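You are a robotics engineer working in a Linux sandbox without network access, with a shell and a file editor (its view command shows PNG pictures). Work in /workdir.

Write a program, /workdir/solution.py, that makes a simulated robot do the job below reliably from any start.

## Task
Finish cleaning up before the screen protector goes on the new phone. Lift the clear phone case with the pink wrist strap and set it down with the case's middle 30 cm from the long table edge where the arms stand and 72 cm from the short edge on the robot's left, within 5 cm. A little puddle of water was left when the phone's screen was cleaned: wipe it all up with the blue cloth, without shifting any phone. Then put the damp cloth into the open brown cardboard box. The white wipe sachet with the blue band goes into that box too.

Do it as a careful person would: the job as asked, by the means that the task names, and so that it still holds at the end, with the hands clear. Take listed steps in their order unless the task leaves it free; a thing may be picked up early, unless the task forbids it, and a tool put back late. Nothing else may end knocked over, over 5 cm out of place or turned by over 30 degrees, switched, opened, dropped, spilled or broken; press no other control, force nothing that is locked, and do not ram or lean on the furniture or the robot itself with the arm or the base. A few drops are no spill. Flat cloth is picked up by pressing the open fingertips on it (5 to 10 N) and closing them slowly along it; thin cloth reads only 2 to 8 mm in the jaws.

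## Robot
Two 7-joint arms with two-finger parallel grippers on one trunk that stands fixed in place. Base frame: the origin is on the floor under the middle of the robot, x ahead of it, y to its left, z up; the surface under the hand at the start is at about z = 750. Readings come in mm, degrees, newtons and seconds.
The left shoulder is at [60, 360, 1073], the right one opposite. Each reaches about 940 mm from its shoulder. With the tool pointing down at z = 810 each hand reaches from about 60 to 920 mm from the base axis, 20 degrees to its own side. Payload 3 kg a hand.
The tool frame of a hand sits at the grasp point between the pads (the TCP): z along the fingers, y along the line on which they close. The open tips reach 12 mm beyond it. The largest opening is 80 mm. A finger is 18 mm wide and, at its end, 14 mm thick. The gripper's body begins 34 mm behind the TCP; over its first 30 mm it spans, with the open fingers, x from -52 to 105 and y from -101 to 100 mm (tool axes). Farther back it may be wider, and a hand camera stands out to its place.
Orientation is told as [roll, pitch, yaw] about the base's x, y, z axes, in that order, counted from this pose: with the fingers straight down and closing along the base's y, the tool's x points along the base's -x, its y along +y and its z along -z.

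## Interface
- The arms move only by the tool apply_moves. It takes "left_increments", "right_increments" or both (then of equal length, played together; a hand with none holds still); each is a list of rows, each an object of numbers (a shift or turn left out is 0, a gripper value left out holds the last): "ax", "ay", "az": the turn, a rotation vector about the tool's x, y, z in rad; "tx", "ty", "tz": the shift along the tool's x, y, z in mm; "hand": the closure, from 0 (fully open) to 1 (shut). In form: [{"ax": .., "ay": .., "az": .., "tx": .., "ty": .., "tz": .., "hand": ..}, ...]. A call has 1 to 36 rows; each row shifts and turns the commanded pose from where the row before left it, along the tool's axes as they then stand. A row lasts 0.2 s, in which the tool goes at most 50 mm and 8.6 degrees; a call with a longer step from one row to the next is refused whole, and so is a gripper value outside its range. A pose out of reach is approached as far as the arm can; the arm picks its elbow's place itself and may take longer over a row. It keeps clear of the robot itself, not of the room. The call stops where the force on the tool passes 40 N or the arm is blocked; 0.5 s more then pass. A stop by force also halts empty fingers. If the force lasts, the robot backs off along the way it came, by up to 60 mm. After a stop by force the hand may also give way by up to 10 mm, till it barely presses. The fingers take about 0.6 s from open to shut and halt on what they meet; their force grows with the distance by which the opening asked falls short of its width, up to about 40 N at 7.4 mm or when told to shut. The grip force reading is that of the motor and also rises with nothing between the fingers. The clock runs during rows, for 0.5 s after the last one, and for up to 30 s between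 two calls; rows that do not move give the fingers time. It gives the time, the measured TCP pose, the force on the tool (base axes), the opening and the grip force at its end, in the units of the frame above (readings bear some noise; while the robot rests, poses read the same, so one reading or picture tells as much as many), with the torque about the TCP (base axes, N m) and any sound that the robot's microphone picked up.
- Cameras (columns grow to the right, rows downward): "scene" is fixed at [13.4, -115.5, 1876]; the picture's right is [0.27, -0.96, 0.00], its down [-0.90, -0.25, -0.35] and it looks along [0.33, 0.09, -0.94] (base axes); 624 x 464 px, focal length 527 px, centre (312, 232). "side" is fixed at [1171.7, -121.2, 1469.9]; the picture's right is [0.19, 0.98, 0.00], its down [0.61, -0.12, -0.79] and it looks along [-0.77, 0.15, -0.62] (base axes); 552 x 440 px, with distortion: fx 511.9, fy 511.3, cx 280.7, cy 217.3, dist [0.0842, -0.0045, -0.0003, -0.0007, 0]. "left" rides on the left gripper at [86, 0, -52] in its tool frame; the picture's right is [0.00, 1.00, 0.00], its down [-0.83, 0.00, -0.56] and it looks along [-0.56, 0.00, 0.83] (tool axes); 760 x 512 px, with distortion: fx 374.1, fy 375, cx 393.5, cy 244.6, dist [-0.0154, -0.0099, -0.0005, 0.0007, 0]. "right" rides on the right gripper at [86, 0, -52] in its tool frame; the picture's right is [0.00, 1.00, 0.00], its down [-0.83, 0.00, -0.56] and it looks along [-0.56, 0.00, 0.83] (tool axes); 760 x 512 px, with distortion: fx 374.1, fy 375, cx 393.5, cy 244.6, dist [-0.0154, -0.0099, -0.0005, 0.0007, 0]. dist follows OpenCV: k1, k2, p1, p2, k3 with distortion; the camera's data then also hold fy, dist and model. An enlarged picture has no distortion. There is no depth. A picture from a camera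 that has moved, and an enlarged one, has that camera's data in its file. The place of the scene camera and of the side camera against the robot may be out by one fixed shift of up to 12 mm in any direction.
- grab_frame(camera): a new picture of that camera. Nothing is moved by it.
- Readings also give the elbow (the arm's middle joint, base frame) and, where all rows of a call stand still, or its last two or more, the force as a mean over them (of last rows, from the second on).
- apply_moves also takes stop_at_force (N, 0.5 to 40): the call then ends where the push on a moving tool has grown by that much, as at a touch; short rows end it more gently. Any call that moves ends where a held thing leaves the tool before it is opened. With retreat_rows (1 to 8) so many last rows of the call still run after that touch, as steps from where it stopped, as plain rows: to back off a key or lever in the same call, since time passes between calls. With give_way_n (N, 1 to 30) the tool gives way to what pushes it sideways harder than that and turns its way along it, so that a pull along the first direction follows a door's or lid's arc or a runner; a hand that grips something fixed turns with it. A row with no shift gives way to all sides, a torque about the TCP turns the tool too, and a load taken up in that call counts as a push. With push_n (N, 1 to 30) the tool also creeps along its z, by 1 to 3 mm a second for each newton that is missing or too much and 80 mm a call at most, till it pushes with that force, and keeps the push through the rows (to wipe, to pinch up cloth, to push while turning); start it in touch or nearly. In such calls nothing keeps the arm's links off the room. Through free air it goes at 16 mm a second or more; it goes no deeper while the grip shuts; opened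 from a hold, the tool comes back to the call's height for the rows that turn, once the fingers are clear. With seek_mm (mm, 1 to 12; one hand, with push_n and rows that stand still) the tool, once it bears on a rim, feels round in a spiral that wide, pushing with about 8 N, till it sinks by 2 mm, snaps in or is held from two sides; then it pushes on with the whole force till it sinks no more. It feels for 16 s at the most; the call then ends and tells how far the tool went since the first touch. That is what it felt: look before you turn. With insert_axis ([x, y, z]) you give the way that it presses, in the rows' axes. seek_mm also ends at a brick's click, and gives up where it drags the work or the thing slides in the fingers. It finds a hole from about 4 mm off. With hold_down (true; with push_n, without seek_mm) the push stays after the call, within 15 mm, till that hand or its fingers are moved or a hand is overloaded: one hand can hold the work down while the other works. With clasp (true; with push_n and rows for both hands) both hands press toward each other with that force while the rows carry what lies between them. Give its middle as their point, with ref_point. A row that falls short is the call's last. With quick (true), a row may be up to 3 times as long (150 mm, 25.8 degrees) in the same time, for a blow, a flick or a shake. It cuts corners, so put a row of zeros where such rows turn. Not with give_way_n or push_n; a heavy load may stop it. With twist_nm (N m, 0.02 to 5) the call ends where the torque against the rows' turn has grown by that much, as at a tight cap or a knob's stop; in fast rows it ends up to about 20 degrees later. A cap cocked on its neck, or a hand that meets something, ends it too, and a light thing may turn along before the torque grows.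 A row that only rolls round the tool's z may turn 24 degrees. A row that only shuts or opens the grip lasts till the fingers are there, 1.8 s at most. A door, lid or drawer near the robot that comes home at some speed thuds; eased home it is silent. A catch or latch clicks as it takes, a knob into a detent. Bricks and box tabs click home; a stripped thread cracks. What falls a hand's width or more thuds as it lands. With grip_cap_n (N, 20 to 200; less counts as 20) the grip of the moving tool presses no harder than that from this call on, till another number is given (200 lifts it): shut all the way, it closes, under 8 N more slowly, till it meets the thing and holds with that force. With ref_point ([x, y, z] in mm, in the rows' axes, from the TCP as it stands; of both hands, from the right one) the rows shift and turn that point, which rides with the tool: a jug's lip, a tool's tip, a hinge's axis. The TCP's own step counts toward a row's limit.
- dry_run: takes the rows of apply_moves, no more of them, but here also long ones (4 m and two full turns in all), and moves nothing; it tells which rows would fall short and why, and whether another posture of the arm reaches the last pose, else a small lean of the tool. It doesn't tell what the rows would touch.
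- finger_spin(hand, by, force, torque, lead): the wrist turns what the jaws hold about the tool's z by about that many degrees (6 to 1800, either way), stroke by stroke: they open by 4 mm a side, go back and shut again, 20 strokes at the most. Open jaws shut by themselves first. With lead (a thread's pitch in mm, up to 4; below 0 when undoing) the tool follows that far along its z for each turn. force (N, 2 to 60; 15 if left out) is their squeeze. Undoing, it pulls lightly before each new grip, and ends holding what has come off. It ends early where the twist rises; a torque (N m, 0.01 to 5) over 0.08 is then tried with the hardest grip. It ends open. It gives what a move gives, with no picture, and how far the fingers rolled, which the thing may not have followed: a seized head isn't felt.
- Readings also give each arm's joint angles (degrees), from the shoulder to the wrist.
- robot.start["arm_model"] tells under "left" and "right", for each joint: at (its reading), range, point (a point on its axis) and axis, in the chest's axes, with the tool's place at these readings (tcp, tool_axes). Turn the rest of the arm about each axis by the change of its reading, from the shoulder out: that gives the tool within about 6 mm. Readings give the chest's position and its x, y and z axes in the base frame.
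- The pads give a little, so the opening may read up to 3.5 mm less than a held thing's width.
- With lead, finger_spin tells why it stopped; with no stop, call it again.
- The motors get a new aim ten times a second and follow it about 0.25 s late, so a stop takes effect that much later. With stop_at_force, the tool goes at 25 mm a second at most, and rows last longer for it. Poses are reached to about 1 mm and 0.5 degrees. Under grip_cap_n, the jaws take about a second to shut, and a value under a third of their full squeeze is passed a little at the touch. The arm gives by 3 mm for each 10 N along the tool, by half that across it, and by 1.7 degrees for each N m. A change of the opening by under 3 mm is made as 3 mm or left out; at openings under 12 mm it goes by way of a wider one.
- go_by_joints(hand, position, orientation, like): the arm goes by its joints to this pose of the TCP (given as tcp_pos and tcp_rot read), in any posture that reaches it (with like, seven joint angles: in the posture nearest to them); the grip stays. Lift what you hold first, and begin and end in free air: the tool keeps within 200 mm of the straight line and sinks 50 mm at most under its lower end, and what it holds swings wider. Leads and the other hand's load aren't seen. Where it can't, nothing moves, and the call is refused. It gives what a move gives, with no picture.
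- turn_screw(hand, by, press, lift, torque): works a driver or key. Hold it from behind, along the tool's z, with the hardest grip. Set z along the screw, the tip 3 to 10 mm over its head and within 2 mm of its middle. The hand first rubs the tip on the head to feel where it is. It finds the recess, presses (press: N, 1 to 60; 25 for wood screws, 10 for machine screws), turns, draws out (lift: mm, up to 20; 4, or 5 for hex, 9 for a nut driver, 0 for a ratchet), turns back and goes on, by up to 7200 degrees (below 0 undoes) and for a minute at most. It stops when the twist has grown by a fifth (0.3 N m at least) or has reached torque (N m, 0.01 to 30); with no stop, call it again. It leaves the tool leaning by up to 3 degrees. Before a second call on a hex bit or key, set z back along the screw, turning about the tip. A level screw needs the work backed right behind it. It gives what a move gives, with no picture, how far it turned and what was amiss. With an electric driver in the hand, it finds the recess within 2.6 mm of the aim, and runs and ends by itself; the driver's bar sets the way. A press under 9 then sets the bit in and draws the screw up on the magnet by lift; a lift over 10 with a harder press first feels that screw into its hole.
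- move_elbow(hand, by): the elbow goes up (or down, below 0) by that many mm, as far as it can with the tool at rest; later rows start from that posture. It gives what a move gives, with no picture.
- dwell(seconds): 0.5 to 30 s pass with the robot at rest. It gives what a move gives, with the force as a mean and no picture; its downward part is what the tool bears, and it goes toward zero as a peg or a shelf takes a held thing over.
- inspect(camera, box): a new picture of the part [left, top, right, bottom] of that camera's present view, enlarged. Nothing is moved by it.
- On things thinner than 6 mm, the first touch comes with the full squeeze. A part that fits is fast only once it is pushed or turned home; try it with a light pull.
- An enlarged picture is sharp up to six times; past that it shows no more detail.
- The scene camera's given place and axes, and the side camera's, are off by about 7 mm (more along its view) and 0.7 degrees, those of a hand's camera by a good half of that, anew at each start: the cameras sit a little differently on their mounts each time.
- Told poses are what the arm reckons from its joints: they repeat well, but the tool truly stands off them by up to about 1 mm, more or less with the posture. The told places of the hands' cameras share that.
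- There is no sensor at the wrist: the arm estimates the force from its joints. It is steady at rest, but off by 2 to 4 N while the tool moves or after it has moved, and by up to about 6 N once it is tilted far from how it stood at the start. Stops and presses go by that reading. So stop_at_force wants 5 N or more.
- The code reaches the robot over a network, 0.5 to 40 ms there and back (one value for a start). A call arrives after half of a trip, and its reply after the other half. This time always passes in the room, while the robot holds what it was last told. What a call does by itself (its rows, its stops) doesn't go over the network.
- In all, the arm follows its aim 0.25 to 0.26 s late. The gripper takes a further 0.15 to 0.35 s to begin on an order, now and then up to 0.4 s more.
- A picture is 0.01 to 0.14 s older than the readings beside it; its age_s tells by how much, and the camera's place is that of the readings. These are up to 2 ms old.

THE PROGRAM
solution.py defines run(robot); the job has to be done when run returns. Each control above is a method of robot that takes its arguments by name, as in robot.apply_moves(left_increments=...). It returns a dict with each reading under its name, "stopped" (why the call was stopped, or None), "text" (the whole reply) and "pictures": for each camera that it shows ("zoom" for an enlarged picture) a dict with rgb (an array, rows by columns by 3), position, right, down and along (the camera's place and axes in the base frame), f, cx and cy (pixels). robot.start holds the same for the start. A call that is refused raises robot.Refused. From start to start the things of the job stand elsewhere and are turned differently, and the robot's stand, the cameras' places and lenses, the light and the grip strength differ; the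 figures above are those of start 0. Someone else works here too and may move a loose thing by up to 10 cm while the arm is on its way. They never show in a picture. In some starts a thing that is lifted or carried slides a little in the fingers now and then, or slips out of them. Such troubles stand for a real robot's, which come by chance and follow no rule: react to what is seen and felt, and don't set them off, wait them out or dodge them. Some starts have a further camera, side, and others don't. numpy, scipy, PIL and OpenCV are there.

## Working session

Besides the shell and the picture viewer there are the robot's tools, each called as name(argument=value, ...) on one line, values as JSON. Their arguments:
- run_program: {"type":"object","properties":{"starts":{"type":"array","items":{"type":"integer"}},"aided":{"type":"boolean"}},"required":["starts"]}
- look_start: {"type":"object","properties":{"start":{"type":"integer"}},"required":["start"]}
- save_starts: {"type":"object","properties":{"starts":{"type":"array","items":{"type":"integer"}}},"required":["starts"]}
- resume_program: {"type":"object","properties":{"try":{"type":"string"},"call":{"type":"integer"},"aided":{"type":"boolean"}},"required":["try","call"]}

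Start 0 reads:
clock: 0.0
left_tcp_pos: [524.9, 266.5, 1154.3]
left_tcp_rot: [0.0, 0.0, 0.0]
left_contact_force: [0.0, 0.0, 0.0]
left_ft_torque: [0.0, 0.0, 0.0]
left_opening: 80.0
left_grip_force: 0.0
left_joint angles: [6.3, -15.5, 4.6, 123.2, 1.3, 72.3, 10.3]
left_elbow: [53.9, 354.0, 1399.1]
right_tcp_pos: [621.4, -216.2, 1124.5]
right_tcp_rot: [0.0, 0.0, 0.0]
right_contact_force: [0.0, 0.0, 0.0]
right_ft_torque: [0.0, 0.0, 0.0]
right_opening: 80.0
right_grip_force: 0.0
right_joint angles: [9.8, 3.6, 4.7, 106.0, -0.3, 70.3, 14.6]
right_elbow: [159.0, -335.9, 1383.1]
chest position: [-0.0, 0.1, 1073.2]
chest axes: [[1.0, -0.0002, 0.0], [0.0002, 1.0, 0.0], [0.0, 0.0, 1.0]]
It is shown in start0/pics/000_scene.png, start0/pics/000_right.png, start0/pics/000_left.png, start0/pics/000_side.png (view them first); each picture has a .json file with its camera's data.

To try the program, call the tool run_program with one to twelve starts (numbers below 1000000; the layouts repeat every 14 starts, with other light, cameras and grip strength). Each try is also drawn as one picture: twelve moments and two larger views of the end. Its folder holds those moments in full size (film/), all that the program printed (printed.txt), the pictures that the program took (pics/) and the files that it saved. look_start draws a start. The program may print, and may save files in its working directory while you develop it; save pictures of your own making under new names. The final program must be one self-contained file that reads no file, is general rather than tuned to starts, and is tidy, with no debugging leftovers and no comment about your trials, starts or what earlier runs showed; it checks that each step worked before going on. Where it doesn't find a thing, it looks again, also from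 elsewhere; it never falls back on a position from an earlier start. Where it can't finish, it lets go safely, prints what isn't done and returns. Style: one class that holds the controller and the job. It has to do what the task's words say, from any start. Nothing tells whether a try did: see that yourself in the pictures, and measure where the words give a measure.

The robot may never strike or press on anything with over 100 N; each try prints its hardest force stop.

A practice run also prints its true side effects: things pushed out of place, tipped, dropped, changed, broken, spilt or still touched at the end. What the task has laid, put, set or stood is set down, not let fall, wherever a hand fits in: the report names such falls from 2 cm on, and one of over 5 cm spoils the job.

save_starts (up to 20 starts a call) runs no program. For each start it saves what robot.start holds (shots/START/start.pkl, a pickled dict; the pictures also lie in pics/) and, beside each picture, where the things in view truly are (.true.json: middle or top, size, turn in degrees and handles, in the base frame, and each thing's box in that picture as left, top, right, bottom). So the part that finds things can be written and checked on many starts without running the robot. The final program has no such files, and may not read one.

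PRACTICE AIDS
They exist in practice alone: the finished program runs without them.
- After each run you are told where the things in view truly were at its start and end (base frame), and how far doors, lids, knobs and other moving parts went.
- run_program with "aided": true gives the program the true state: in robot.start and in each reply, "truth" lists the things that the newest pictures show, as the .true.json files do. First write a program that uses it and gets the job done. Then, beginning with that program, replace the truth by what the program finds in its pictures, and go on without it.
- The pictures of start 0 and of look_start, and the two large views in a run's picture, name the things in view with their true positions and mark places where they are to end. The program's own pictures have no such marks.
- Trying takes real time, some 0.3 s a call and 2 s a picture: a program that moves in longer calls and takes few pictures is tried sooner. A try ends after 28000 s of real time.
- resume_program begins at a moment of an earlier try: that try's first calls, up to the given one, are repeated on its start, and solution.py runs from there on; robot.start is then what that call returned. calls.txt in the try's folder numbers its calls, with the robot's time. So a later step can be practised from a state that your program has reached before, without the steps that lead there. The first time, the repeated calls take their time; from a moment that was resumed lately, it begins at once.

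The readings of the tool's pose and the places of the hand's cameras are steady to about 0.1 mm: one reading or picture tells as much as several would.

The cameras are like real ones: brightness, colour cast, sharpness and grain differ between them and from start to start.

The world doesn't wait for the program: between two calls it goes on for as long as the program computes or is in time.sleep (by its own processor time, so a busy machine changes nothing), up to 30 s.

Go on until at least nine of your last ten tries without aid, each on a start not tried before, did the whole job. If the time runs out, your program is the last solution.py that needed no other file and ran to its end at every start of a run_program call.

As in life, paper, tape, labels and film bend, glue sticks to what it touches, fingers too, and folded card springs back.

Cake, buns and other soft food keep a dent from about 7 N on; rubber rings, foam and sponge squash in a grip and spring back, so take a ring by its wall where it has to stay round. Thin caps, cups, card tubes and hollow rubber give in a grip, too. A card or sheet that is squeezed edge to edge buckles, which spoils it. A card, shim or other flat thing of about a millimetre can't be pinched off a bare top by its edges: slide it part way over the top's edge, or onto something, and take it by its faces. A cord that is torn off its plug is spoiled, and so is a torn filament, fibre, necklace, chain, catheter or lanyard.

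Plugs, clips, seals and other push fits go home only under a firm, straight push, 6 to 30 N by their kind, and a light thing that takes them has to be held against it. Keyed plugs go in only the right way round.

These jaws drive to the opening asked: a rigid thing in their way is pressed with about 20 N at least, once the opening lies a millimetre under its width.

```bash
cd /workdir; ls -laR . | head -60; cat start0/pics/*.json; python3 -c "import cv2, numpy, scipy, PIL, sys; print(cv2.__version__, numpy.__version__, scipy.__version__, PIL.__version__, sys.version)"; nproc; free -g
```

```text
.:
total 16
drwxr-xr-x  4 agent agent 4096 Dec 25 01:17 .
drwxr-xr-x 22 root  root  4096 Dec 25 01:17 ..
drwxr-xr-x  2 agent agent 4096 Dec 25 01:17 pics
drwxr-xr-x  3 agent agent 4096 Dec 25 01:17 start0

./pics:
total 8
drwxr-xr-x 2 agent agent 4096 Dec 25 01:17 .
drwxr-xr-x 4 agent agent 4096 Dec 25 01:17 ..

./start0:
total 12
drwxr-xr-x 3 agent agent 4096 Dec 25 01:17 .
drwxr-xr-x 4 agent agent 4096 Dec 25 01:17 ..
drwxr-xr-x 2 agent agent 4096 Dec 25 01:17 pics

./start0/pics:
total 1680
drwxr-xr-x 2 agent agent   4096 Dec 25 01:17 .
drwxr-xr-x 3 agent agent   4096 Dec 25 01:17 ..
-rw-r--r-- 1 agent agent    272 Jan  1  1970 000_left.json
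-rw-r--r-- 1 agent agent 561940 Jan  1  1970 000_left.png
-rw-r--r-- 1 agent agent    275 Jan  1  1970 000_right.json
-rw-r--r-- 1 agent agent 437485 Jan  1  1970 000_right.png
-rw-r--r-- 1 agent agent    196 Jan  1  1970 000_scene.json
-rw-r--r-- 1 agent agent 354117 Jan  1  1970 000_scene.png
-rw-r--r-- 1 agent agent    277 Jan  1  1970 000_side.json
-rw-r--r-- 1 agent agent 333933 Jan  1  1970 000_side.png
{"position": [439.2, 267.0, 1206.9], "right": [-0.0015, 1.0, 0.0002], "down": [0.8273, 0.0011, 0.5619], "along": [0.5619, 0.001, -0.8273], "f": 374.1, "cx": 393.5, "cy": 244.6, "fy": 375.0, "dist": [-0.0154, -0.0099, -0.0005, 0.0007, 0], "model": "radial", "age_s": 0.019}{"position": [534.4, -216.2, 1175.9], "right": [-0.0006, 1.0, -0.0003], "down": [0.8274, 0.0007, 0.5616], "along": [0.5616, 0.0001, -0.8275], "f": 374.1, "cx": 393.5, "cy": 244.6, "fy": 375.0, "dist": [-0.0154, -0.0099, -0.0005, 0.0007, 0], "model": "radial", "age_s": 0.025}{"position": [13.4, -115.5, 1876.0], "right": [0.2715, -0.9624, 0.0], "down": [-0.9024, -0.2546, -0.3476], "along": [0.3345, 0.0944, -0.9376], "f": 527.0, "cx": 312.0, "cy": 232.0, "age_s": 0.055}{"position": [1171.7, -121.2, 1469.9], "right": [0.1949, 0.9808, 0.0], "down": [0.6057, -0.1204, -0.7865], "along": [-0.7714, 0.1533, -0.6176], "f": 511.9, "cx": 280.7, "cy": 217.3, "fy": 511.3, "dist": [0.0842, -0.0045, -0.0003, -0.0007, 0], "model": "radial", "age_s": 0.045}4.12.0 2.3.5 1.16.1 12.3.0 3.13.15 (main, Aug  5 2026, 12:25:43) [GCC 15.3.0]
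2
               total        used        free      shared  buff/cache   available
Mem:               3           0           3           0           0           3
Swap:              0           0           0
```

View /workdir/start0/pics/000_scene.png

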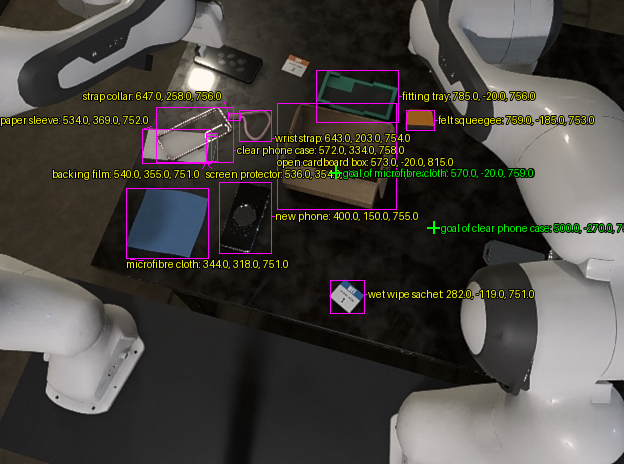

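View /workdir/start0/pics/000_right.png

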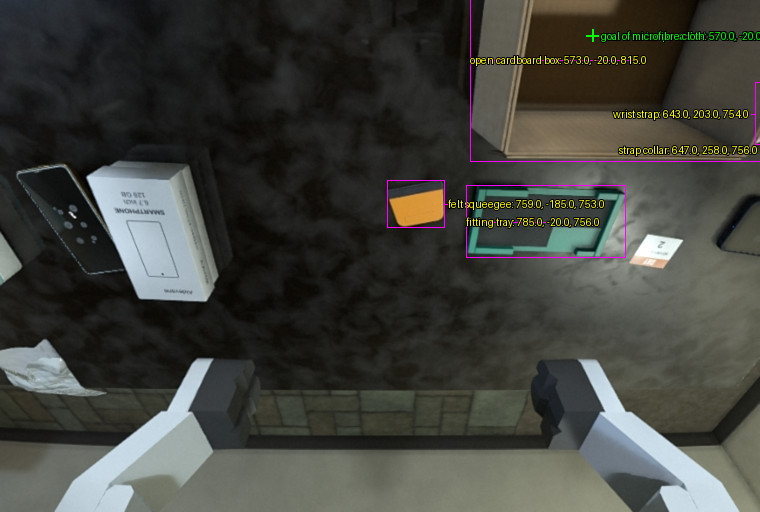

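View /workdir/start0/pics/000_left.png

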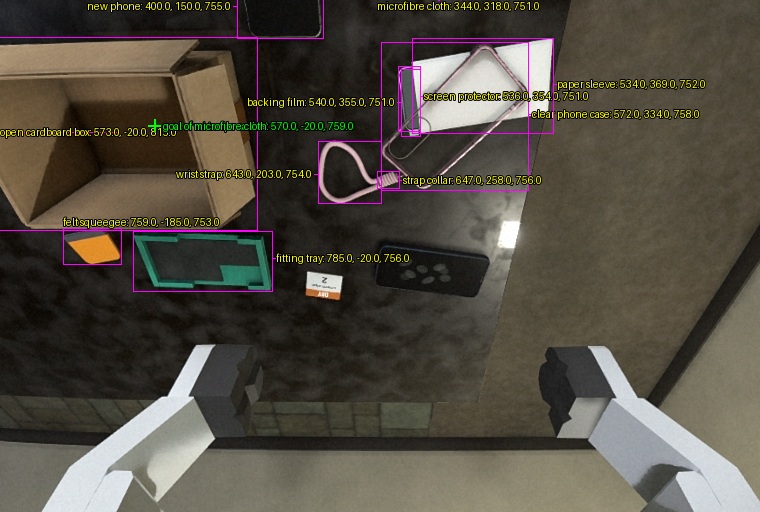

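View /workdir/start0/pics/000_side.png

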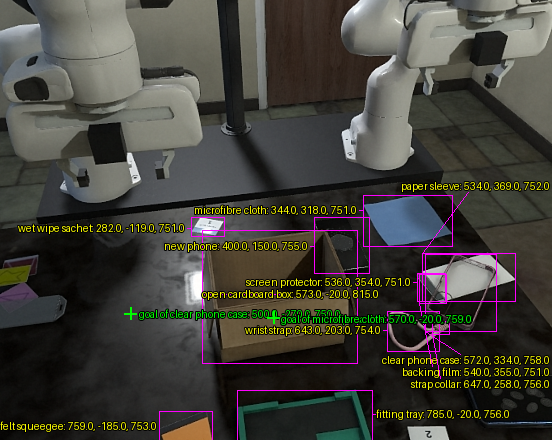

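save_starts(starts=[0,1,2,3,4,5,6,7,8,9,10,11,12,13])

```text
shots/0: start.pkl, pics/000_scene.true.json, pics/000_right.true.json, pics/000_left.true.json, pics/000_side.true.json
shots/1: start.pkl, pics/000_scene.true.json, pics/000_right.true.json, pics/000_left.true.json, pics/000_side.true.json
shots/2: start.pkl, pics/000_scene.true.json, pics/000_right.true.json, pics/000_left.true.json, pics/000_side.true.json
shots/3: start.pkl, pics/000_scene.true.json, pics/000_right.true.json, pics/000_left.true.json, pics/000_side.true.json
shots/4: start.pkl, pics/000_scene.true.json, pics/000_right.true.json, pics/000_left.true.json, pics/000_side.true.json
shots/5: start.pkl, pics/000_scene.true.json, pics/000_right.true.json, pics/000_left.true.json, pics/000_side.true.json
shots/6: start.pkl, pics/000_scene.true.json, pics/000_right.true.json, pics/000_left.true.json, pics/000_side.true.json
shots/7: start.pkl, pics/000_scene.true.json, pics/000_right.true.json, pics/000_left.true.json, pics/000_side.true.json
shots/8: start.pkl, pics/000_scene.true.json, pics/000_right.true.json, pics/000_left.true.json, pics/000_side.true.json
shots/9: start.pkl, pics/000_scene.true.json, pics/000_right.true.json, pics/000_left.true.json, pics/000_side.true.json
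shots/10: start.pkl, pics/000_scene.true.json, pics/000_right.true.json, pics/000_left.true.json, pics/000_side.true.json
shots/11: start.pkl, pics/000_scene.true.json, pics/000_right.true.json, pics/000_left.true.json, pics/000_side.true.json
shots/12: start.pkl, pics/000_scene.true.json, pics/000_right.true.json, pics/000_left.true.json, pics/000_side.true.json
shots/13: start.pkl, pics/000_scene.true.json, pics/000_right.true.json, pics/000_left.true.json, pics/000_side.true.json
```

```bash
cd /workdir; ls shots/0 shots/0/pics; cat shots/0/pics/000_scene.true.json; echo; python3 -c "
import pickle
d=pickle.load(open('shots/0/start.pkl','rb'))
for k,v in d.items():
    if k=='pictures':
        for c,p in v.items(): print(c,{a:(b if a!='rgb' else b.shape) for a,b in p.items()})
    else: print(k,':',v)
"
```

```text
shots/0:
pics
start.pkl

shots/0/pics:
000_left.json
000_left.png
000_left.true.json
000_right.json
000_right.png
000_right.true.json
000_scene.json
000_scene.png
000_scene.true.json
000_side.json
000_side.png
000_side.true.json
{"time_s": 0.0, "things": [{"name": "clear phone case", "centre": [572.0, 334.0, 758.0], "size": [85.0, 173.0, 11.0], "yaw": -133.0, "tilt": 2, "foot_top_z": [750.0, 766.0], "box": [156, 107, 233, 162]}, {"name": "clear middle patch", "top": [500.0, -270.0, 750.0], "size": [200.0, 260.0], "yaw": -90.0}, {"name": "wet wipe sachet", "centre": [282.0, -119.0, 751.0], "size": [55.0, 50.0, 3.0], "yaw": -116.0, "tilt": 0, "foot_top_z": [750.0, 753.0], "box": [330, 280, 364, 313]}, {"name": "open cardboard box", "centre": [573.0, -20.0, 815.0], "size": [245.0, 188.0, 130.0], "yaw": -90.0, "tilt": 0, "foot_top_z": [750.0, 880.0], "box": [277, 103, 396, 209]}, {"name": "microfibre cloth", "centre": [344.0, 318.0, 751.0], "corners": [[421.0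, 249.0, 751.0], [409.0, 396.0, 751.0], [262.0, 388.0, 751.0], [274.0, 241.0, 751.0]], "top_z": 752.0, "own_corners": [[262.0, 388.0, 751.0], [274.0, 241.0, 751.0], [421.0, 249.0, 751.0], [409.0, 396.0, 751.0]], "lies_open": 1.0, "box": [126, 188, 208, 258]}, {"name": "felt squeegee", "centre": [759.0, -185.0, 753.0], "size": [70.0, 55.0, 6.0], "yaw": -78.0, "tilt": 0, "foot_top_z": [750.0, 756.0], "box": [406, 110, 434, 130]}, {"name": "screen protector", "centre": [536.0, 354.0, 751.0], "size": [72.0, 160.0, 0.0], "yaw": -170.0, "tilt": 0, "foot_top_z": [750.0, 752.0], "box": [206, 136, 217, 162]}, {"name": "backing film", "centre": [540.0, 355.0, 751.0], "size": [79.0, 160.0, 0.0], "yaw": -170.0, "tilt": 0, "foot_top_z": [750.0, 751.0], "box": [206, 133, 217, 161]}, {"name": "paper sleeve", "centre": [534.0, 369.0, 752.0], "corners": [[587.0, 299.0, 751.0], [561.0, 450.0, 752.0], [481.0, 437.0, 752.0], [507.0, 285.0, 751.0]], "top_z": 755.0, "box": [142, 129, 211, 163]}, {"name": "strap collar", "centre": [647.0, 258.0, 756.0], "moves": "turns", "axis": [0.93, 0.38, -0.03], "pivot": [642.0, 271.0, 756.0], "now": -0.8, "shut_open": [-95.0, 95.0], "box": [228, 113, 240, 120]}, {"name": "wrist strap", "centre": [643.0, 203.0, 754.0], "corners": [[680.0, 192.0, 753.0], [655.0, 247.0, 756.0], [600.0, 197.0, 753.0], [646.0, 169.0, 753.0]], "top_z": 756.0, "box": [239, 110, 271, 141]}, {"name": "new phone", "centre": [400.0, 150.0, 755.0], "size": [76.0, 164.0, 10.0], "yaw": -90.0, "tilt": 1, "foot_top_z": [749.0, 761.0], "box": [219, 182, 271, 253]}, {"name": "fitting tray", "centre": [785.0, -20.0, 756.0], "size": [97.0, 185.0, 12.0], "yaw": -2.0, "tilt": 0, "foot_top_z": [750.0, 761.0], "box": [316, 70, 398, 122]}]}
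stopped : None
text : clock: 0.0
left_tcp_pos: [524.9, 266.5, 1154.3]
left_tcp_rot: [0.0, 0.0, 0.0]
left_contact_force: [0.0, 0.0, 0.0]
left_ft_torque: [0.0, 0.0, 0.0]
left_opening: 80.0
left_grip_force: 0.0
left_joint angles: [6.3, -15.5, 4.6, 123.2, 1.3, 72.3, 10.3]
left_elbow: [53.9, 354.0, 1399.1]
right_tcp_pos: [621.4, -216.2, 1124.5]
right_tcp_rot: [0.0, 0.0, 0.0]
right_contact_force: [0.0, 0.0, 0.0]
right_ft_torque: [0.0, 0.0, 0.0]
right_opening: 80.0
right_grip_force: 0.0
right_joint angles: [9.8, 3.6, 4.7, 106.0, -0.3, 70.3, 14.6]
right_elbow: [159.0, -335.9, 1383.1]
chest position: [-0.0, 0.1, 1073.2]
chest axes: [[1.0, -0.0002, 0.0], [0.0002, 1.0, 0.0], [0.0, 0.0, 1.0]]
clock : 0.0
left_tcp_pos : [524.9, 266.5, 1154.3]
left_tcp_rot : [0.0, 0.0, 0.0]
left_contact_force : [0.0, 0.0, 0.0]
left_ft_torque : [0.0, 0.0, 0.0]
left_opening : 80.0
left_grip_force : 0.0
left_joint angles : [6.3, -15.5, 4.6, 123.2, 1.3, 72.3, 10.3]
left_elbow : [53.9, 354.0, 1399.1]
right_tcp_pos : [621.4, -216.2, 1124.5]
right_tcp_rot : [0.0, 0.0, 0.0]
right_contact_force : [0.0, 0.0, 0.0]
right_ft_torque : [0.0, 0.0, 0.0]
right_opening : 80.0
right_grip_force : 0.0
right_joint angles : [9.8, 3.6, 4.7, 106.0, -0.3, 70.3, 14.6]
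right_elbow : [159.0, -335.9, 1383.1]
chest position : [-0.0, 0.1, 1073.2]
chest axes : [[1.0, -0.0002, 0.0], [0.0002, 1.0, 0.0], [0.0, 0.0, 1.0]]
scene {'position': array([  13.4, -115.5, 1876. ]), 'right': array([ 0.2715, -0.9624,  0.    ]), 'down': array([-0.9024, -0.2546, -0.3476]), 'along': array([ 0.3345,  0.0944, -0.9376]), 'f': 527.0, 'cx': 312.0, 'cy': 232.0, 'age_s': 0.055, 'rgb': (464, 624, 3)}
right {'position': array([ 534.4, -216.2, 1175.9]), 'right': array([-6.e-04,  1.e+00, -3.e-04]), 'down': array([8.274e-01, 7.000e-04, 5.616e-01]), 'along': array([ 5.616e-01,  1.000e-04, -8.275e-01]), 'f': 374.1, 'cx': 393.5, 'cy': 244.6, 'fy': 375.0, 'dist': array([-0.0154, -0.0099, -0.0005,  0.0007,  0.    ]), 'model': 'radial', 'age_s': 0.025, 'rgb': (512, 760, 3)}
left {'position': array([ 439.2,  267. , 1206.9]), 'right': array([-1.5e-03,  1.0e+00,  2.0e-04]), 'down': array([0.8273, 0.0011, 0.5619]), 'along': array([ 0.5619,  0.001 , -0.8273]), 'f': 374.1, 'cx': 393.5, 'cy': 244.6, 'fy': 375.0, 'dist': array([-0.0154, -0.0099, -0.0005,  0.0007,  0.    ]), 'model': 'radial', 'age_s': 0.019, 'rgb': (512, 760, 3)}
side {'position': array([1171.7, -121.2, 1469.9]), 'right': array([0.1949, 0.9808, 0.    ]), 'down': array([ 0.6057, -0.1204, -0.7865]), 'along': array([-0.7714,  0.1533, -0.6176]), 'f': 511.9, 'cx': 280.7, 'cy': 217.3, 'fy': 511.3, 'dist': array([ 0.0842, -0.0045, -0.0003, -0.0007,  0.    ]), 'model': 'radial', 'age_s': 0.045, 'rgb': (440, 552, 3)}
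arm_model : {'left': {'at': [6.29, -15.5, 4.55, 123.17, 1.27, 72.28, 10.3], 'range': [[-164.0, 164.0], [-99.0, 99.0], [-164.0, 164.0], [6.0, 174.0], [-164.0, 164.0], [-33.0, 179.0], [-209.0, 119.0]], 'point': [[60.0, 360.0, 0.0], [60.0, 360.0, 0.0], [-23.9, 369.3, 304.5], [54.1, 354.1, 326.5], [438.4, 282.4, 288.2], [438.4, 282.4, 288.2], [525.0, 266.7, 181.2]], 'axis': [[0.0, 0.0, -1.0], [0.1096, 0.994, 0.0], [0.2656, -0.0293, -0.9636], [0.1853, 0.9825, 0.0212], [-0.9373, 0.1702, 0.3042], [0.1787, 0.9839, 0.0001], [-0.0001, -0.0001, 1.0]], 'slides': [False, False, False, False, False, False, False], 'tcp': [525.0, 266.7, 81.2], 'tool_axes': [[-1.0, -0.0002, -0.0001], [-0.0002, 1.0, 0.0001], [0.0001, 0.0001, -1.0]]}, 'right': {'at': [9.77, 3.64, 4.75, 106.05, -0.34, 70.34, 14.65], 'range': [[-164.0, 164.0], [-99.0, 99.0], [-164.0, 164.0], [6.0, 174.0], [-164.0, 164.0], [-33.0, 179.0], [-209.0, 119.0]], 'point': [[60.0, -360.0, 0.0], [60.0, -360.0, 0.0], [79.8, -356.6, 315.4], [159.5, -336.0, 310.1], [536.3, -238.2, 258.6], [536.3, -238.2, 258.6], [621.5, -216.0, 151.5]], 'axis': [[0.0, 0.0, 1.0], [-0.1696, 0.9855, 0.0], [0.0625, 0.0108, 0.998], [-0.2504, 0.9681, 0.0052], [0.9112, 0.2375, -0.3366], [-0.2524, 0.9676, -0.0003], [0.0, -0.0004, -1.0]], 'slides': [False, False, False, False, False, False, False], 'tcp': [621.5, -216.1, 51.5], 'tool_axes': [[-1.0, 0.0005, 0.0], [0.0005, 1.0, -0.0004], [0.0, -0.0004, -1.0]]}}
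```

```bash
cd /workdir; mkdir -p view; cat > tools_overview.py <<'E'
import pickle, json, glob, numpy as np, cv2
for s in range(14):
    d=pickle.load(open(f'shots/{s}/start.pkl','rb'))
    print('==',s,d['left_tcp_pos'],d['right_tcp_pos'],d['left_tcp_rot'],d['right_tcp_rot'],d['chest position'],list(d['pictures']), d['pictures']['scene']['position'],d['pictures']['scene']['f'],d['pictures']['scene']['rgb'].shape, d['pictures']['left']['f'], d['pictures']['left']['rgb'].shape)
    T={}
    for f in glob.glob(f'shots/{s}/pics/*.true.json'):
        for t in json.load(open(f))['things']: T[t['name']]=t
    for n,t in sorted(T.items()):
        print('   ',n,t.get('centre',t.get('top')),t.get('size'),t.get('yaw'),t.get('tilt'),t.get('foot_top_z',t.get('top_z')))
E
python3 tools_overview.py
python3 - <<'E'
import pickle, numpy as np, cv2
for k in range(4):
    ims=[]
    for s in range(k*4,min(14,k*4+4)):
        d=pickle.load(open(f'/workdir/shots/{s}/start.pkl','rb'))
        im=cv2.resize(d['pictures']['scene']['rgb'][:,:,::-1],(936,696),interpolation=cv2.INTER_CUBIC).copy()
        cv2.putText(im,str(s),(10,30),0,1,(0,255,255),2)
        ims.append(im)
    while len(ims)<4: ims.append(ims[0]*0)
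    cv2.imwrite(f'/workdir/view/sc{k}.png',np.vstack([np.hstack(ims[:2]),np.hstack(ims[2:])]))
E
```

```text
== 0 [524.9, 266.5, 1154.3] [621.4, -216.2, 1124.5] [0.0, 0.0, 0.0] [0.0, 0.0, 0.0] [-0.0, 0.1, 1073.2] ['scene', 'right', 'left', 'side'] [  13.4 -115.5 1876. ] 527.0 (464, 624, 3) 374.1 (512, 760, 3)
    backing film [540.0, 355.0, 751.0] [79.0, 160.0, 0.0] -170.0 0 [750.0, 751.0]
    clear middle patch [500.0, -270.0, 750.0] [200.0, 260.0] -90.0 None None
    clear phone case [572.0, 334.0, 758.0] [85.0, 173.0, 11.0] -133.0 2 [750.0, 766.0]
    felt squeegee [759.0, -185.0, 753.0] [70.0, 55.0, 6.0] -78.0 0 [750.0, 756.0]
    fitting tray [785.0, -20.0, 756.0] [97.0, 185.0, 12.0] -2.0 0 [750.0, 761.0]
    microfibre cloth [344.0, 318.0, 751.0] None None None 752.0
    new phone [400.0, 150.0, 755.0] [76.0, 164.0, 10.0] -90.0 1 [749.0, 761.0]
    open cardboard box [573.0, -20.0, 815.0] [245.0, 188.0, 130.0] -90.0 0 [750.0, 880.0]
    paper sleeve [534.0, 369.0, 752.0] None None None 755.0
    screen protector [536.0, 354.0, 751.0] [72.0, 160.0, 0.0] -170.0 0 [750.0, 752.0]
    strap collar [647.0, 258.0, 756.0] None None None None
    wet wipe sachet [282.0, -119.0, 751.0] [55.0, 50.0, 3.0] -116.0 0 [750.0, 753.0]
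    wrist strap [643.0, 203.0, 754.0] None None None 756.0
== 1 [634.1, 213.2, 1191.4] [571.0, -229.4, 1128.1] [0.0, 0.0, 0.0] [0.0, 0.0, 0.0] [0.1, -0.3, 1073.0] ['scene', 'right', 'left', 'side'] [ 283.  -125.6 1951.2] 428.9 (464, 624, 3) 374.1 (512, 760, 3)
    clear middle patch [500.0, -370.0, 750.0] [200.0, 260.0] -90.0 None None
    clear phone case [572.0, 234.0, 758.0] [85.0, 173.0, 11.0] -133.0 2 [750.0, 766.0]
    felt squeegee [760.0, -285.0, 753.0] [70.0, 55.0, 6.0] -78.0 0 [750.0, 756.0]
    fitting tray [785.0, -120.0, 756.0] [97.0, 185.0, 12.0] -2.0 0 [750.0, 761.0]
    microfibre cloth [344.0, 218.0, 751.0] None None None 752.0
    open cardboard box [573.0, -120.0, 815.0] [245.0, 188.0, 130.0] -90.0 0 [750.0, 880.0]
    strap collar [647.0, 158.0, 756.0] None None None None
    strap ring [640.0, 175.0, 756.0] None None None None
    wet wipe sachet [259.0, -184.0, 751.0] [55.0, 50.0, 3.0] 93.0 0 [750.0, 753.0]
== 2 [575.8, 150.7, 1176.7] [604.1, -298.2, 1184.9] [0.0, 0.0, 0.0] [0.0, 0.0, 0.0] [0.1, -0.0, 1073.1] ['scene', 'right', 'left', 'side'] [  67.9  -56.1 1882.5] 637.4 (464, 624, 3) 374.1 (512, 760, 3)
    backing film [540.0, 255.0, 751.0] [79.0, 160.0, 0.0] -170.0 0 [750.0, 751.0]
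    clear middle patch [500.0, -370.0, 750.0] [200.0, 260.0] -90.0 None None
    clear phone case [572.0, 234.0, 758.0] [85.0, 173.0, 11.0] -133.0 2 [750.0, 766.0]
    microfibre cloth [344.0, 218.0, 751.0] None None None 752.0
    open cardboard box [536.0, -150.0, 815.0] [245.0, 188.0, 130.0] -175.0 0 [750.0, 880.0]
    paper sleeve [534.0, 269.0, 752.0] None None None 755.0
    screen protector [536.0, 254.0, 751.0] [72.0, 160.0, 0.0] -170.0 0 [750.0, 752.0]
    strap collar [647.0, 158.0, 756.0] None None None None
    wet wipe sachet [335.0, -318.0, 751.0] [55.0, 50.0, 3.0] -86.0 0 [750.0, 753.0]
    wrist strap [643.0, 103.0, 754.0] None None None 756.0
== 3 [490.7, 296.4, 1152.3] [553.5, -160.4, 1199.9] [0.0, 0.0, 0.0] [0.0, 0.0, 0.0] [-0.2, -0.0, 1072.9] ['scene', 'right', 'left', 'side'] [ 746.1  -11.4 1883.8] 572.6 (464, 624, 3) 374.1 (512, 760, 3)
    backing film [590.0, 305.0, 751.0] [79.0, 160.0, 0.0] -170.0 0 [750.0, 751.0]
    clear middle patch [550.0, -320.0, 750.0] [200.0, 260.0] -90.0 None None
    clear phone case [622.0, 284.0, 758.0] [85.0, 173.0, 11.0] -133.0 2 [750.0, 766.0]
    microfibre cloth [394.0, 268.0, 751.0] None None None 752.0
    new phone [450.0, 100.0, 755.0] [76.0, 164.0, 10.0] -90.0 1 [749.0, 761.0]
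    open cardboard box [601.0, -104.0, 815.0] [245.0, 188.0, 130.0] 7.0 0 [750.0, 880.0]
    paper sleeve [584.0, 319.0, 752.0] None None None 755.0
    screen protector [586.0, 304.0, 751.0] [72.0, 160.0, 0.0] -170.0 0 [750.0, 752.0]
    wet wipe sachet [316.0, -48.0, 751.0] [55.0, 50.0, 3.0] -140.0 0 [750.0, 753.0]
== 4 [479.6, 225.8, 1163.1] [515.1, -204.6, 1185.6] [0.0, 0.0, 0.0] [0.0, 0.0, -0.1] [0.1, 0.1, 1073.0] ['scene', 'right', 'left', 'side'] [ 665.2 -217.1 2234.8] 637.4 (464, 624, 3) 374.1 (512, 760, 3)
    backing film [540.0, 305.0, 751.0] [79.0, 160.0, 0.0] -170.0 0 [750.0, 751.0]
    clear middle patch [500.0, -320.0, 750.0] [200.0, 260.0] -90.0 None None
    clear phone case [572.0, 284.0, 758.0] [85.0, 173.0, 11.0] -133.0 2 [750.0, 766.0]
    microfibre cloth [344.0, 268.0, 751.0] None None None 752.0
    new phone [400.0, 100.0, 755.0] [76.0, 164.0, 10.0] -90.0 1 [749.0, 761.0]
    new phone power key [412.0, 62.0, 756.0] None None None None
    new phone volume down key [433.0, 62.0, 756.0] None None None None
    new phone volume up key [448.0, 62.0, 756.0] None None None None
    open cardboard box [567.0, -104.0, 815.0] [245.0, 188.0, 130.0] -7.0 0 [750.0, 880.0]
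    paper sleeve [534.0, 319.0, 752.0] None None None 755.0
    screen protector [536.0, 304.0, 751.0] [72.0, 160.0, 0.0] -170.0 0 [750.0, 752.0]
    strap collar [647.0, 208.0, 756.0] None None None None
    wet wipe sachet [322.0, -94.0, 751.0] [55.0, 50.0, 3.0] 175.0 0 [750.0, 753.0]
    wrist strap [643.0, 153.0, 754.0] None None None 756.0
== 5 [477.4, 283.3, 1103.4] [566.8, -210.7, 1129.1] [0.0, 0.0, 0.0] [0.0, 0.0, -0.1] [-0.1, 0.2, 1073.0] ['scene', 'right', 'left', 'side'] [ 364.5 -322.8 2229.5] 637.4 (464, 624, 3) 374.1 (512, 760, 3)
    backing film [590.0, 355.0, 751.0] [79.0, 160.0, 0.0] -170.0 0 [750.0, 751.0]
    clear middle patch [550.0, -270.0, 750.0] [200.0, 260.0] -90.0 None None
    clear phone case [622.0, 334.0, 758.0] [85.0, 173.0, 11.0] -133.0 2 [750.0, 766.0]
    felt squeegee [809.0, -185.0, 753.0] [70.0, 55.0, 6.0] -78.0 0 [750.0, 756.0]
    microfibre cloth [394.0, 318.0, 751.0] None None None 752.0
    new phone [450.0, 150.0, 755.0] [76.0, 164.0, 10.0] -90.0 1 [749.0, 761.0]
    new phone power key [462.0, 112.0, 756.0] None None None None
    new phone volume down key [483.0, 112.0, 756.0] None None None None
    new phone volume up key [498.0, 112.0, 756.0] None None None None
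    open cardboard box [661.0, 21.0, 815.0] [245.0, 188.0, 130.0] -93.0 0 [750.0, 880.0]
    paper sleeve [584.0, 369.0, 752.0] None None None 755.0
    screen protector [586.0, 354.0, 751.0] [72.0, 160.0, 0.0] -170.0 0 [750.0, 752.0]
    strap collar [697.0, 258.0, 756.0] None None None None
    strap ring [690.0, 275.0, 756.0] None None None None
    wet wipe sachet [362.0, -218.0, 751.0] [55.0, 50.0, 3.0] 89.0 0 [750.0, 753.0]
    wrist strap [693.0, 203.0, 754.0] None None None 756.0
== 6 [547.0, 299.4, 1177.8] [535.6, -208.1, 1134.2] [0.0, 0.0, 0.0] [0.0, 0.0, 0.0] [-0.1, -0.1, 1072.8] ['scene', 'right', 'left', 'side'] [ 688.5  150.5 1870. ] 514.3 (464, 624, 3) 374.1 (512, 760, 3)
    backing film [540.0, 355.0, 751.0] [79.0, 160.0, 0.0] -170.0 0 [750.0, 751.0]
    clear middle patch [500.0, -270.0, 750.0] [200.0, 260.0] -90.0 None None
    clear phone case [572.0, 334.0, 758.0] [85.0, 173.0, 11.0] -133.0 2 [750.0, 766.0]
    felt squeegee [759.0, -185.0, 753.0] [70.0, 55.0, 6.0] -78.0 0 [750.0, 756.0]
    microfibre cloth [344.0, 318.0, 751.0] None None None 752.0
    open cardboard box [561.0, -24.0, 815.0] [245.0, 188.0, 130.0] -12.0 0 [750.0, 880.0]
    paper sleeve [534.0, 369.0, 752.0] None None None 755.0
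    screen protector [536.0, 354.0, 751.0] [72.0, 160.0, 0.0] -170.0 0 [750.0, 752.0]
    strap collar [647.0, 258.0, 756.0] None None None None
    strap ring [640.0, 275.0, 756.0] None None None None
    wet wipe sachet [348.0, -186.0, 751.0] [55.0, 50.0, 3.0] -109.0 0 [750.0, 753.0]
    wrist strap [643.0, 203.0, 754.0] None None None 756.0
== 7 [516.4, 208.4, 1106.7] [649.8, -208.9, 1183.9] [-0.1, 0.0, 0.1] [0.0, -0.1, 0.0] [0.0, 0.2, 1073.0] ['scene', 'right', 'left', 'side'] [ 279.6  283.1 1876. ] 499.9 (464, 624, 3) 374.1 (512, 760, 3)
    backing film [590.0, 355.0, 751.0] [79.0, 160.0, 0.0] -170.0 0 [750.0, 751.0]
    clear middle patch [550.0, -270.0, 750.0] [200.0, 260.0] -90.0 None None
    clear phone case [622.0, 334.0, 758.0] [85.0, 173.0, 11.0] -133.0 2 [750.0, 766.0]
    microfibre cloth [394.0, 318.0, 751.0] None None None 752.0
    new phone [450.0, 150.0, 755.0] [76.0, 164.0, 10.0] -90.0 1 [749.0, 761.0]
    open cardboard box [624.0, -62.0, 815.0] [245.0, 188.0, 130.0] 2.0 0 [750.0, 880.0]
    paper sleeve [584.0, 369.0, 752.0] None None None 755.0
    screen protector [586.0, 354.0, 751.0] [72.0, 160.0, 0.0] -170.0 0 [750.0, 752.0]
    strap collar [697.0, 258.0, 756.0] None None None None
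    wet wipe sachet [389.0, -260.0, 751.0] [55.0, 50.0, 3.0] 4.0 0 [750.0, 753.0]
    wrist strap [693.0, 203.0, 754.0] None None None 756.0
== 8 [516.7, 190.2, 1116.8] [520.6, -261.0, 1166.9] [0.0, 0.0, 0.0] [0.0, -0.1, 0.0] [0.1, -0.1, 1073.1] ['scene', 'right', 'left', 'side'] [ 624.4  -40.  1906.3] 550.0 (464, 624, 3) 374.1 (512, 760, 3)
    backing film [540.0, 255.0, 751.0] [79.0, 160.0, 0.0] -170.0 0 [750.0, 751.0]
    clear middle patch [500.0, -370.0, 750.0] [200.0, 260.0] -90.0 None None
    clear phone case [572.0, 234.0, 758.0] [85.0, 173.0, 11.0] -133.0 2 [750.0, 766.0]
    microfibre cloth [344.0, 218.0, 751.0] None None None 752.0
    new phone [400.0, 50.0, 755.0] [76.0, 164.0, 10.0] -90.0 1 [749.0, 761.0]
    open cardboard box [542.0, -120.0, 815.0] [245.0, 188.0, 130.0] -178.0 0 [750.0, 880.0]
    paper sleeve [534.0, 269.0, 752.0] None None None 755.0
    screen protector [536.0, 254.0, 751.0] [72.0, 160.0, 0.0] -170.0 0 [750.0, 752.0]
    strap collar [647.0, 158.0, 756.0] None None None None
    wet wipe sachet [291.0, -172.0, 751.0] [55.0, 50.0, 3.0] 104.0 0 [750.0, 753.0]
    wrist strap [643.0, 103.0, 754.0] None None None 756.0
== 9 [519.7, 263.8, 1165.0] [598.6, -304.9, 1105.5] [0.0, 0.0, 0.0] [0.0, 0.0, 0.0] [0.0, -0.0, 1073.1] ['scene', 'right', 'left', 'side'] [  49.7 -118.3 1847.7] 637.4 (464, 624, 3) 374.1 (512, 760, 3)
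    backing film [540.0, 255.0, 751.0] [79.0, 160.0, 0.0] -170.0 0 [750.0, 751.0]
    clear middle patch [500.0, -370.0, 750.0] [200.0, 260.0] -90.0 None None
    clear phone case [572.0, 234.0, 758.0] [85.0, 173.0, 11.0] -133.0 2 [750.0, 766.0]
    felt squeegee [759.0, -285.0, 753.0] [70.0, 55.0, 6.0] -78.0 0 [750.0, 756.0]
    fitting tray [785.0, -120.0, 756.0] [97.0, 185.0, 12.0] -2.0 0 [750.0, 761.0]
    microfibre cloth [344.0, 218.0, 751.0] None None None 752.0
    open cardboard box [573.0, -120.0, 815.0] [245.0, 188.0, 130.0] -90.0 0 [750.0, 880.0]
    paper sleeve [534.0, 269.0, 752.0] None None None 755.0
    screen protector [536.0, 254.0, 751.0] [72.0, 160.0, 0.0] -170.0 0 [750.0, 752.0]
    strap collar [647.0, 158.0, 756.0] None None None None
    wet wipe sachet [431.0, -66.0, 751.0] [55.0, 50.0, 3.0] -8.0 0 [750.0, 753.0]
== 10 [495.0, 275.6, 1127.3] [664.3, -171.7, 1143.7] [0.0, 0.0, 0.0] [0.0, -0.1, 0.1] [-0.2, -0.0, 1073.0] ['scene', 'right', 'left', 'side'] [ 149.6  -73.2 1936.6] 565.3 (464, 624, 3) 374.1 (512, 760, 3)
    backing film [590.0, 305.0, 751.0] [79.0, 160.0, 0.0] -170.0 0 [750.0, 751.0]
    clear middle patch [550.0, -320.0, 750.0] [200.0, 260.0] -90.0 None None
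    clear phone case [622.0, 284.0, 758.0] [85.0, 173.0, 11.0] -133.0 2 [750.0, 766.0]
    felt squeegee [809.0, -235.0, 753.0] [70.0, 55.0, 6.0] -78.0 0 [750.0, 756.0]
    fitting tray [835.0, -70.0, 756.0] [97.0, 185.0, 12.0] -2.0 0 [750.0, 761.0]
    microfibre cloth [394.0, 268.0, 751.0] None None None 752.0
    new phone [450.0, 100.0, 755.0] [76.0, 164.0, 10.0] -90.0 1 [749.0, 761.0]
    open cardboard box [513.0, -101.0, 815.0] [245.0, 188.0, 130.0] 175.0 0 [750.0, 880.0]
    paper sleeve [584.0, 319.0, 752.0] None None None 755.0
    screen protector [586.0, 304.0, 751.0] [72.0, 160.0, 0.0] -170.0 0 [750.0, 752.0]
    strap collar [697.0, 208.0, 756.0] None None None None
    strap ring [690.0, 225.0, 756.0] None None None None
    wet wipe sachet [277.0, 91.0, 751.0] [55.0, 50.0, 3.0] 80.0 0 [750.0, 753.0]
    wrist strap [693.0, 153.0, 754.0] None None None 756.0
== 11 [575.4, 182.8, 1155.5] [590.3, -287.1, 1174.4] [0.0, 0.0, 0.0] [0.0, 0.0, 0.0] [0.2, -0.1, 1072.8] ['scene', 'right', 'left', 'side'] [ 734.8   21.8 1873.4] 616.5 (464, 624, 3) 374.1 (512, 760, 3)
    backing film [590.0, 255.0, 751.0] [79.0, 160.0, 0.0] -170.0 0 [750.0, 751.0]
    clear middle patch [550.0, -370.0, 750.0] [200.0, 260.0] -90.0 None None
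    clear phone case [622.0, 234.0, 758.0] [85.0, 173.0, 11.0] -133.0 2 [750.0, 766.0]
    microfibre cloth [394.0, 218.0, 751.0] None None None 752.0
    new phone [450.0, 50.0, 755.0] [76.0, 164.0, 10.0] -90.0 1 [749.0, 761.0]
    new phone volume down key [483.0, 12.0, 756.0] None None None None
    new phone volume up key [498.0, 12.0, 756.0] None None None None
    open cardboard box [623.0, -120.0, 815.0] [245.0, 188.0, 130.0] -90.0 0 [750.0, 880.0]
    paper sleeve [584.0, 269.0, 752.0] None None None 755.0
    screen protector [586.0, 254.0, 751.0] [72.0, 160.0, 0.0] -170.0 0 [750.0, 752.0]
    strap collar [697.0, 158.0, 756.0] None None None None
    wet wipe sachet [465.0, -164.0, 751.0] [55.0, 50.0, 3.0] 124.0 0 [750.0, 753.0]
    wrist strap [693.0, 103.0, 754.0] None None None 756.0
== 12 [614.9, 217.9, 1136.8] [526.3, -271.8, 1121.6] [0.0, 0.0, 0.0] [0.1, -0.1, -0.1] [0.1, 0.2, 1073.0] ['scene', 'right', 'left', 'side'] [ 926.6   78.1 2176.1] 637.4 (464, 624, 3) 374.1 (512, 760, 3)
    backing film [590.0, 255.0, 751.0] [79.0, 160.0, 0.0] -170.0 0 [750.0, 751.0]
    blue phone [850.0, 225.0, 755.0] [76.0, 164.0, 10.0] -9.0 0 [750.0, 760.0]
    clear middle patch [550.0, -370.0, 750.0] [200.0, 260.0] -90.0 None None
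    clear phone case [622.0, 234.0, 758.0] [85.0, 173.0, 11.0] -133.0 2 [750.0, 766.0]
    microfibre cloth [394.0, 218.0, 751.0] None None None 752.0
    new phone [450.0, 50.0, 755.0] [76.0, 164.0, 10.0] -90.0 1 [749.0, 761.0]
    new phone volume up key [498.0, 12.0, 756.0] None None None None
    open cardboard box [595.0, -132.0, 815.0] [245.0, 188.0, 130.0] -88.0 0 [750.0, 880.0]
    paper sleeve [584.0, 269.0, 752.0] None None None 755.0
    screen protector [586.0, 254.0, 751.0] [72.0, 160.0, 0.0] -170.0 0 [750.0, 752.0]
    silicone phone case [850.0, 225.0, 755.0] [81.0, 169.0, 11.0] -9.0 0 [750.0, 761.0]
    strap collar [697.0, 158.0, 756.0] None None None None
    wet wipe sachet [376.0, -163.0, 751.0] [55.0, 50.0, 3.0] -157.0 0 [750.0, 753.0]
    wrist strap [693.0, 103.0, 754.0] None None None 756.0
== 13 [488.3, 329.9, 1192.2] [611.8, -126.7, 1155.3] [0.0, -0.1, 0.0] [0.0, 0.1, -0.3] [0.0, -0.1, 1072.9] ['scene', 'right', 'left', 'side'] [  99.6    5.  1885.8] 573.7 (464, 624, 3) 374.1 (512, 760, 3)
    clear middle patch [550.0, -270.0, 750.0] [200.0, 260.0] -90.0 None None
    clear phone case [622.0, 334.0, 758.0] [85.0, 173.0, 11.0] -133.0 2 [750.0, 766.0]
    microfibre cloth [394.0, 318.0, 751.0] None None None 752.0
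    open cardboard box [623.0, -20.0, 815.0] [245.0, 188.0, 130.0] -90.0 0 [750.0, 880.0]
    wet wipe sachet [363.0, -49.0, 751.0] [55.0, 50.0, 3.0] 151.0 0 [750.0, 753.0]
```

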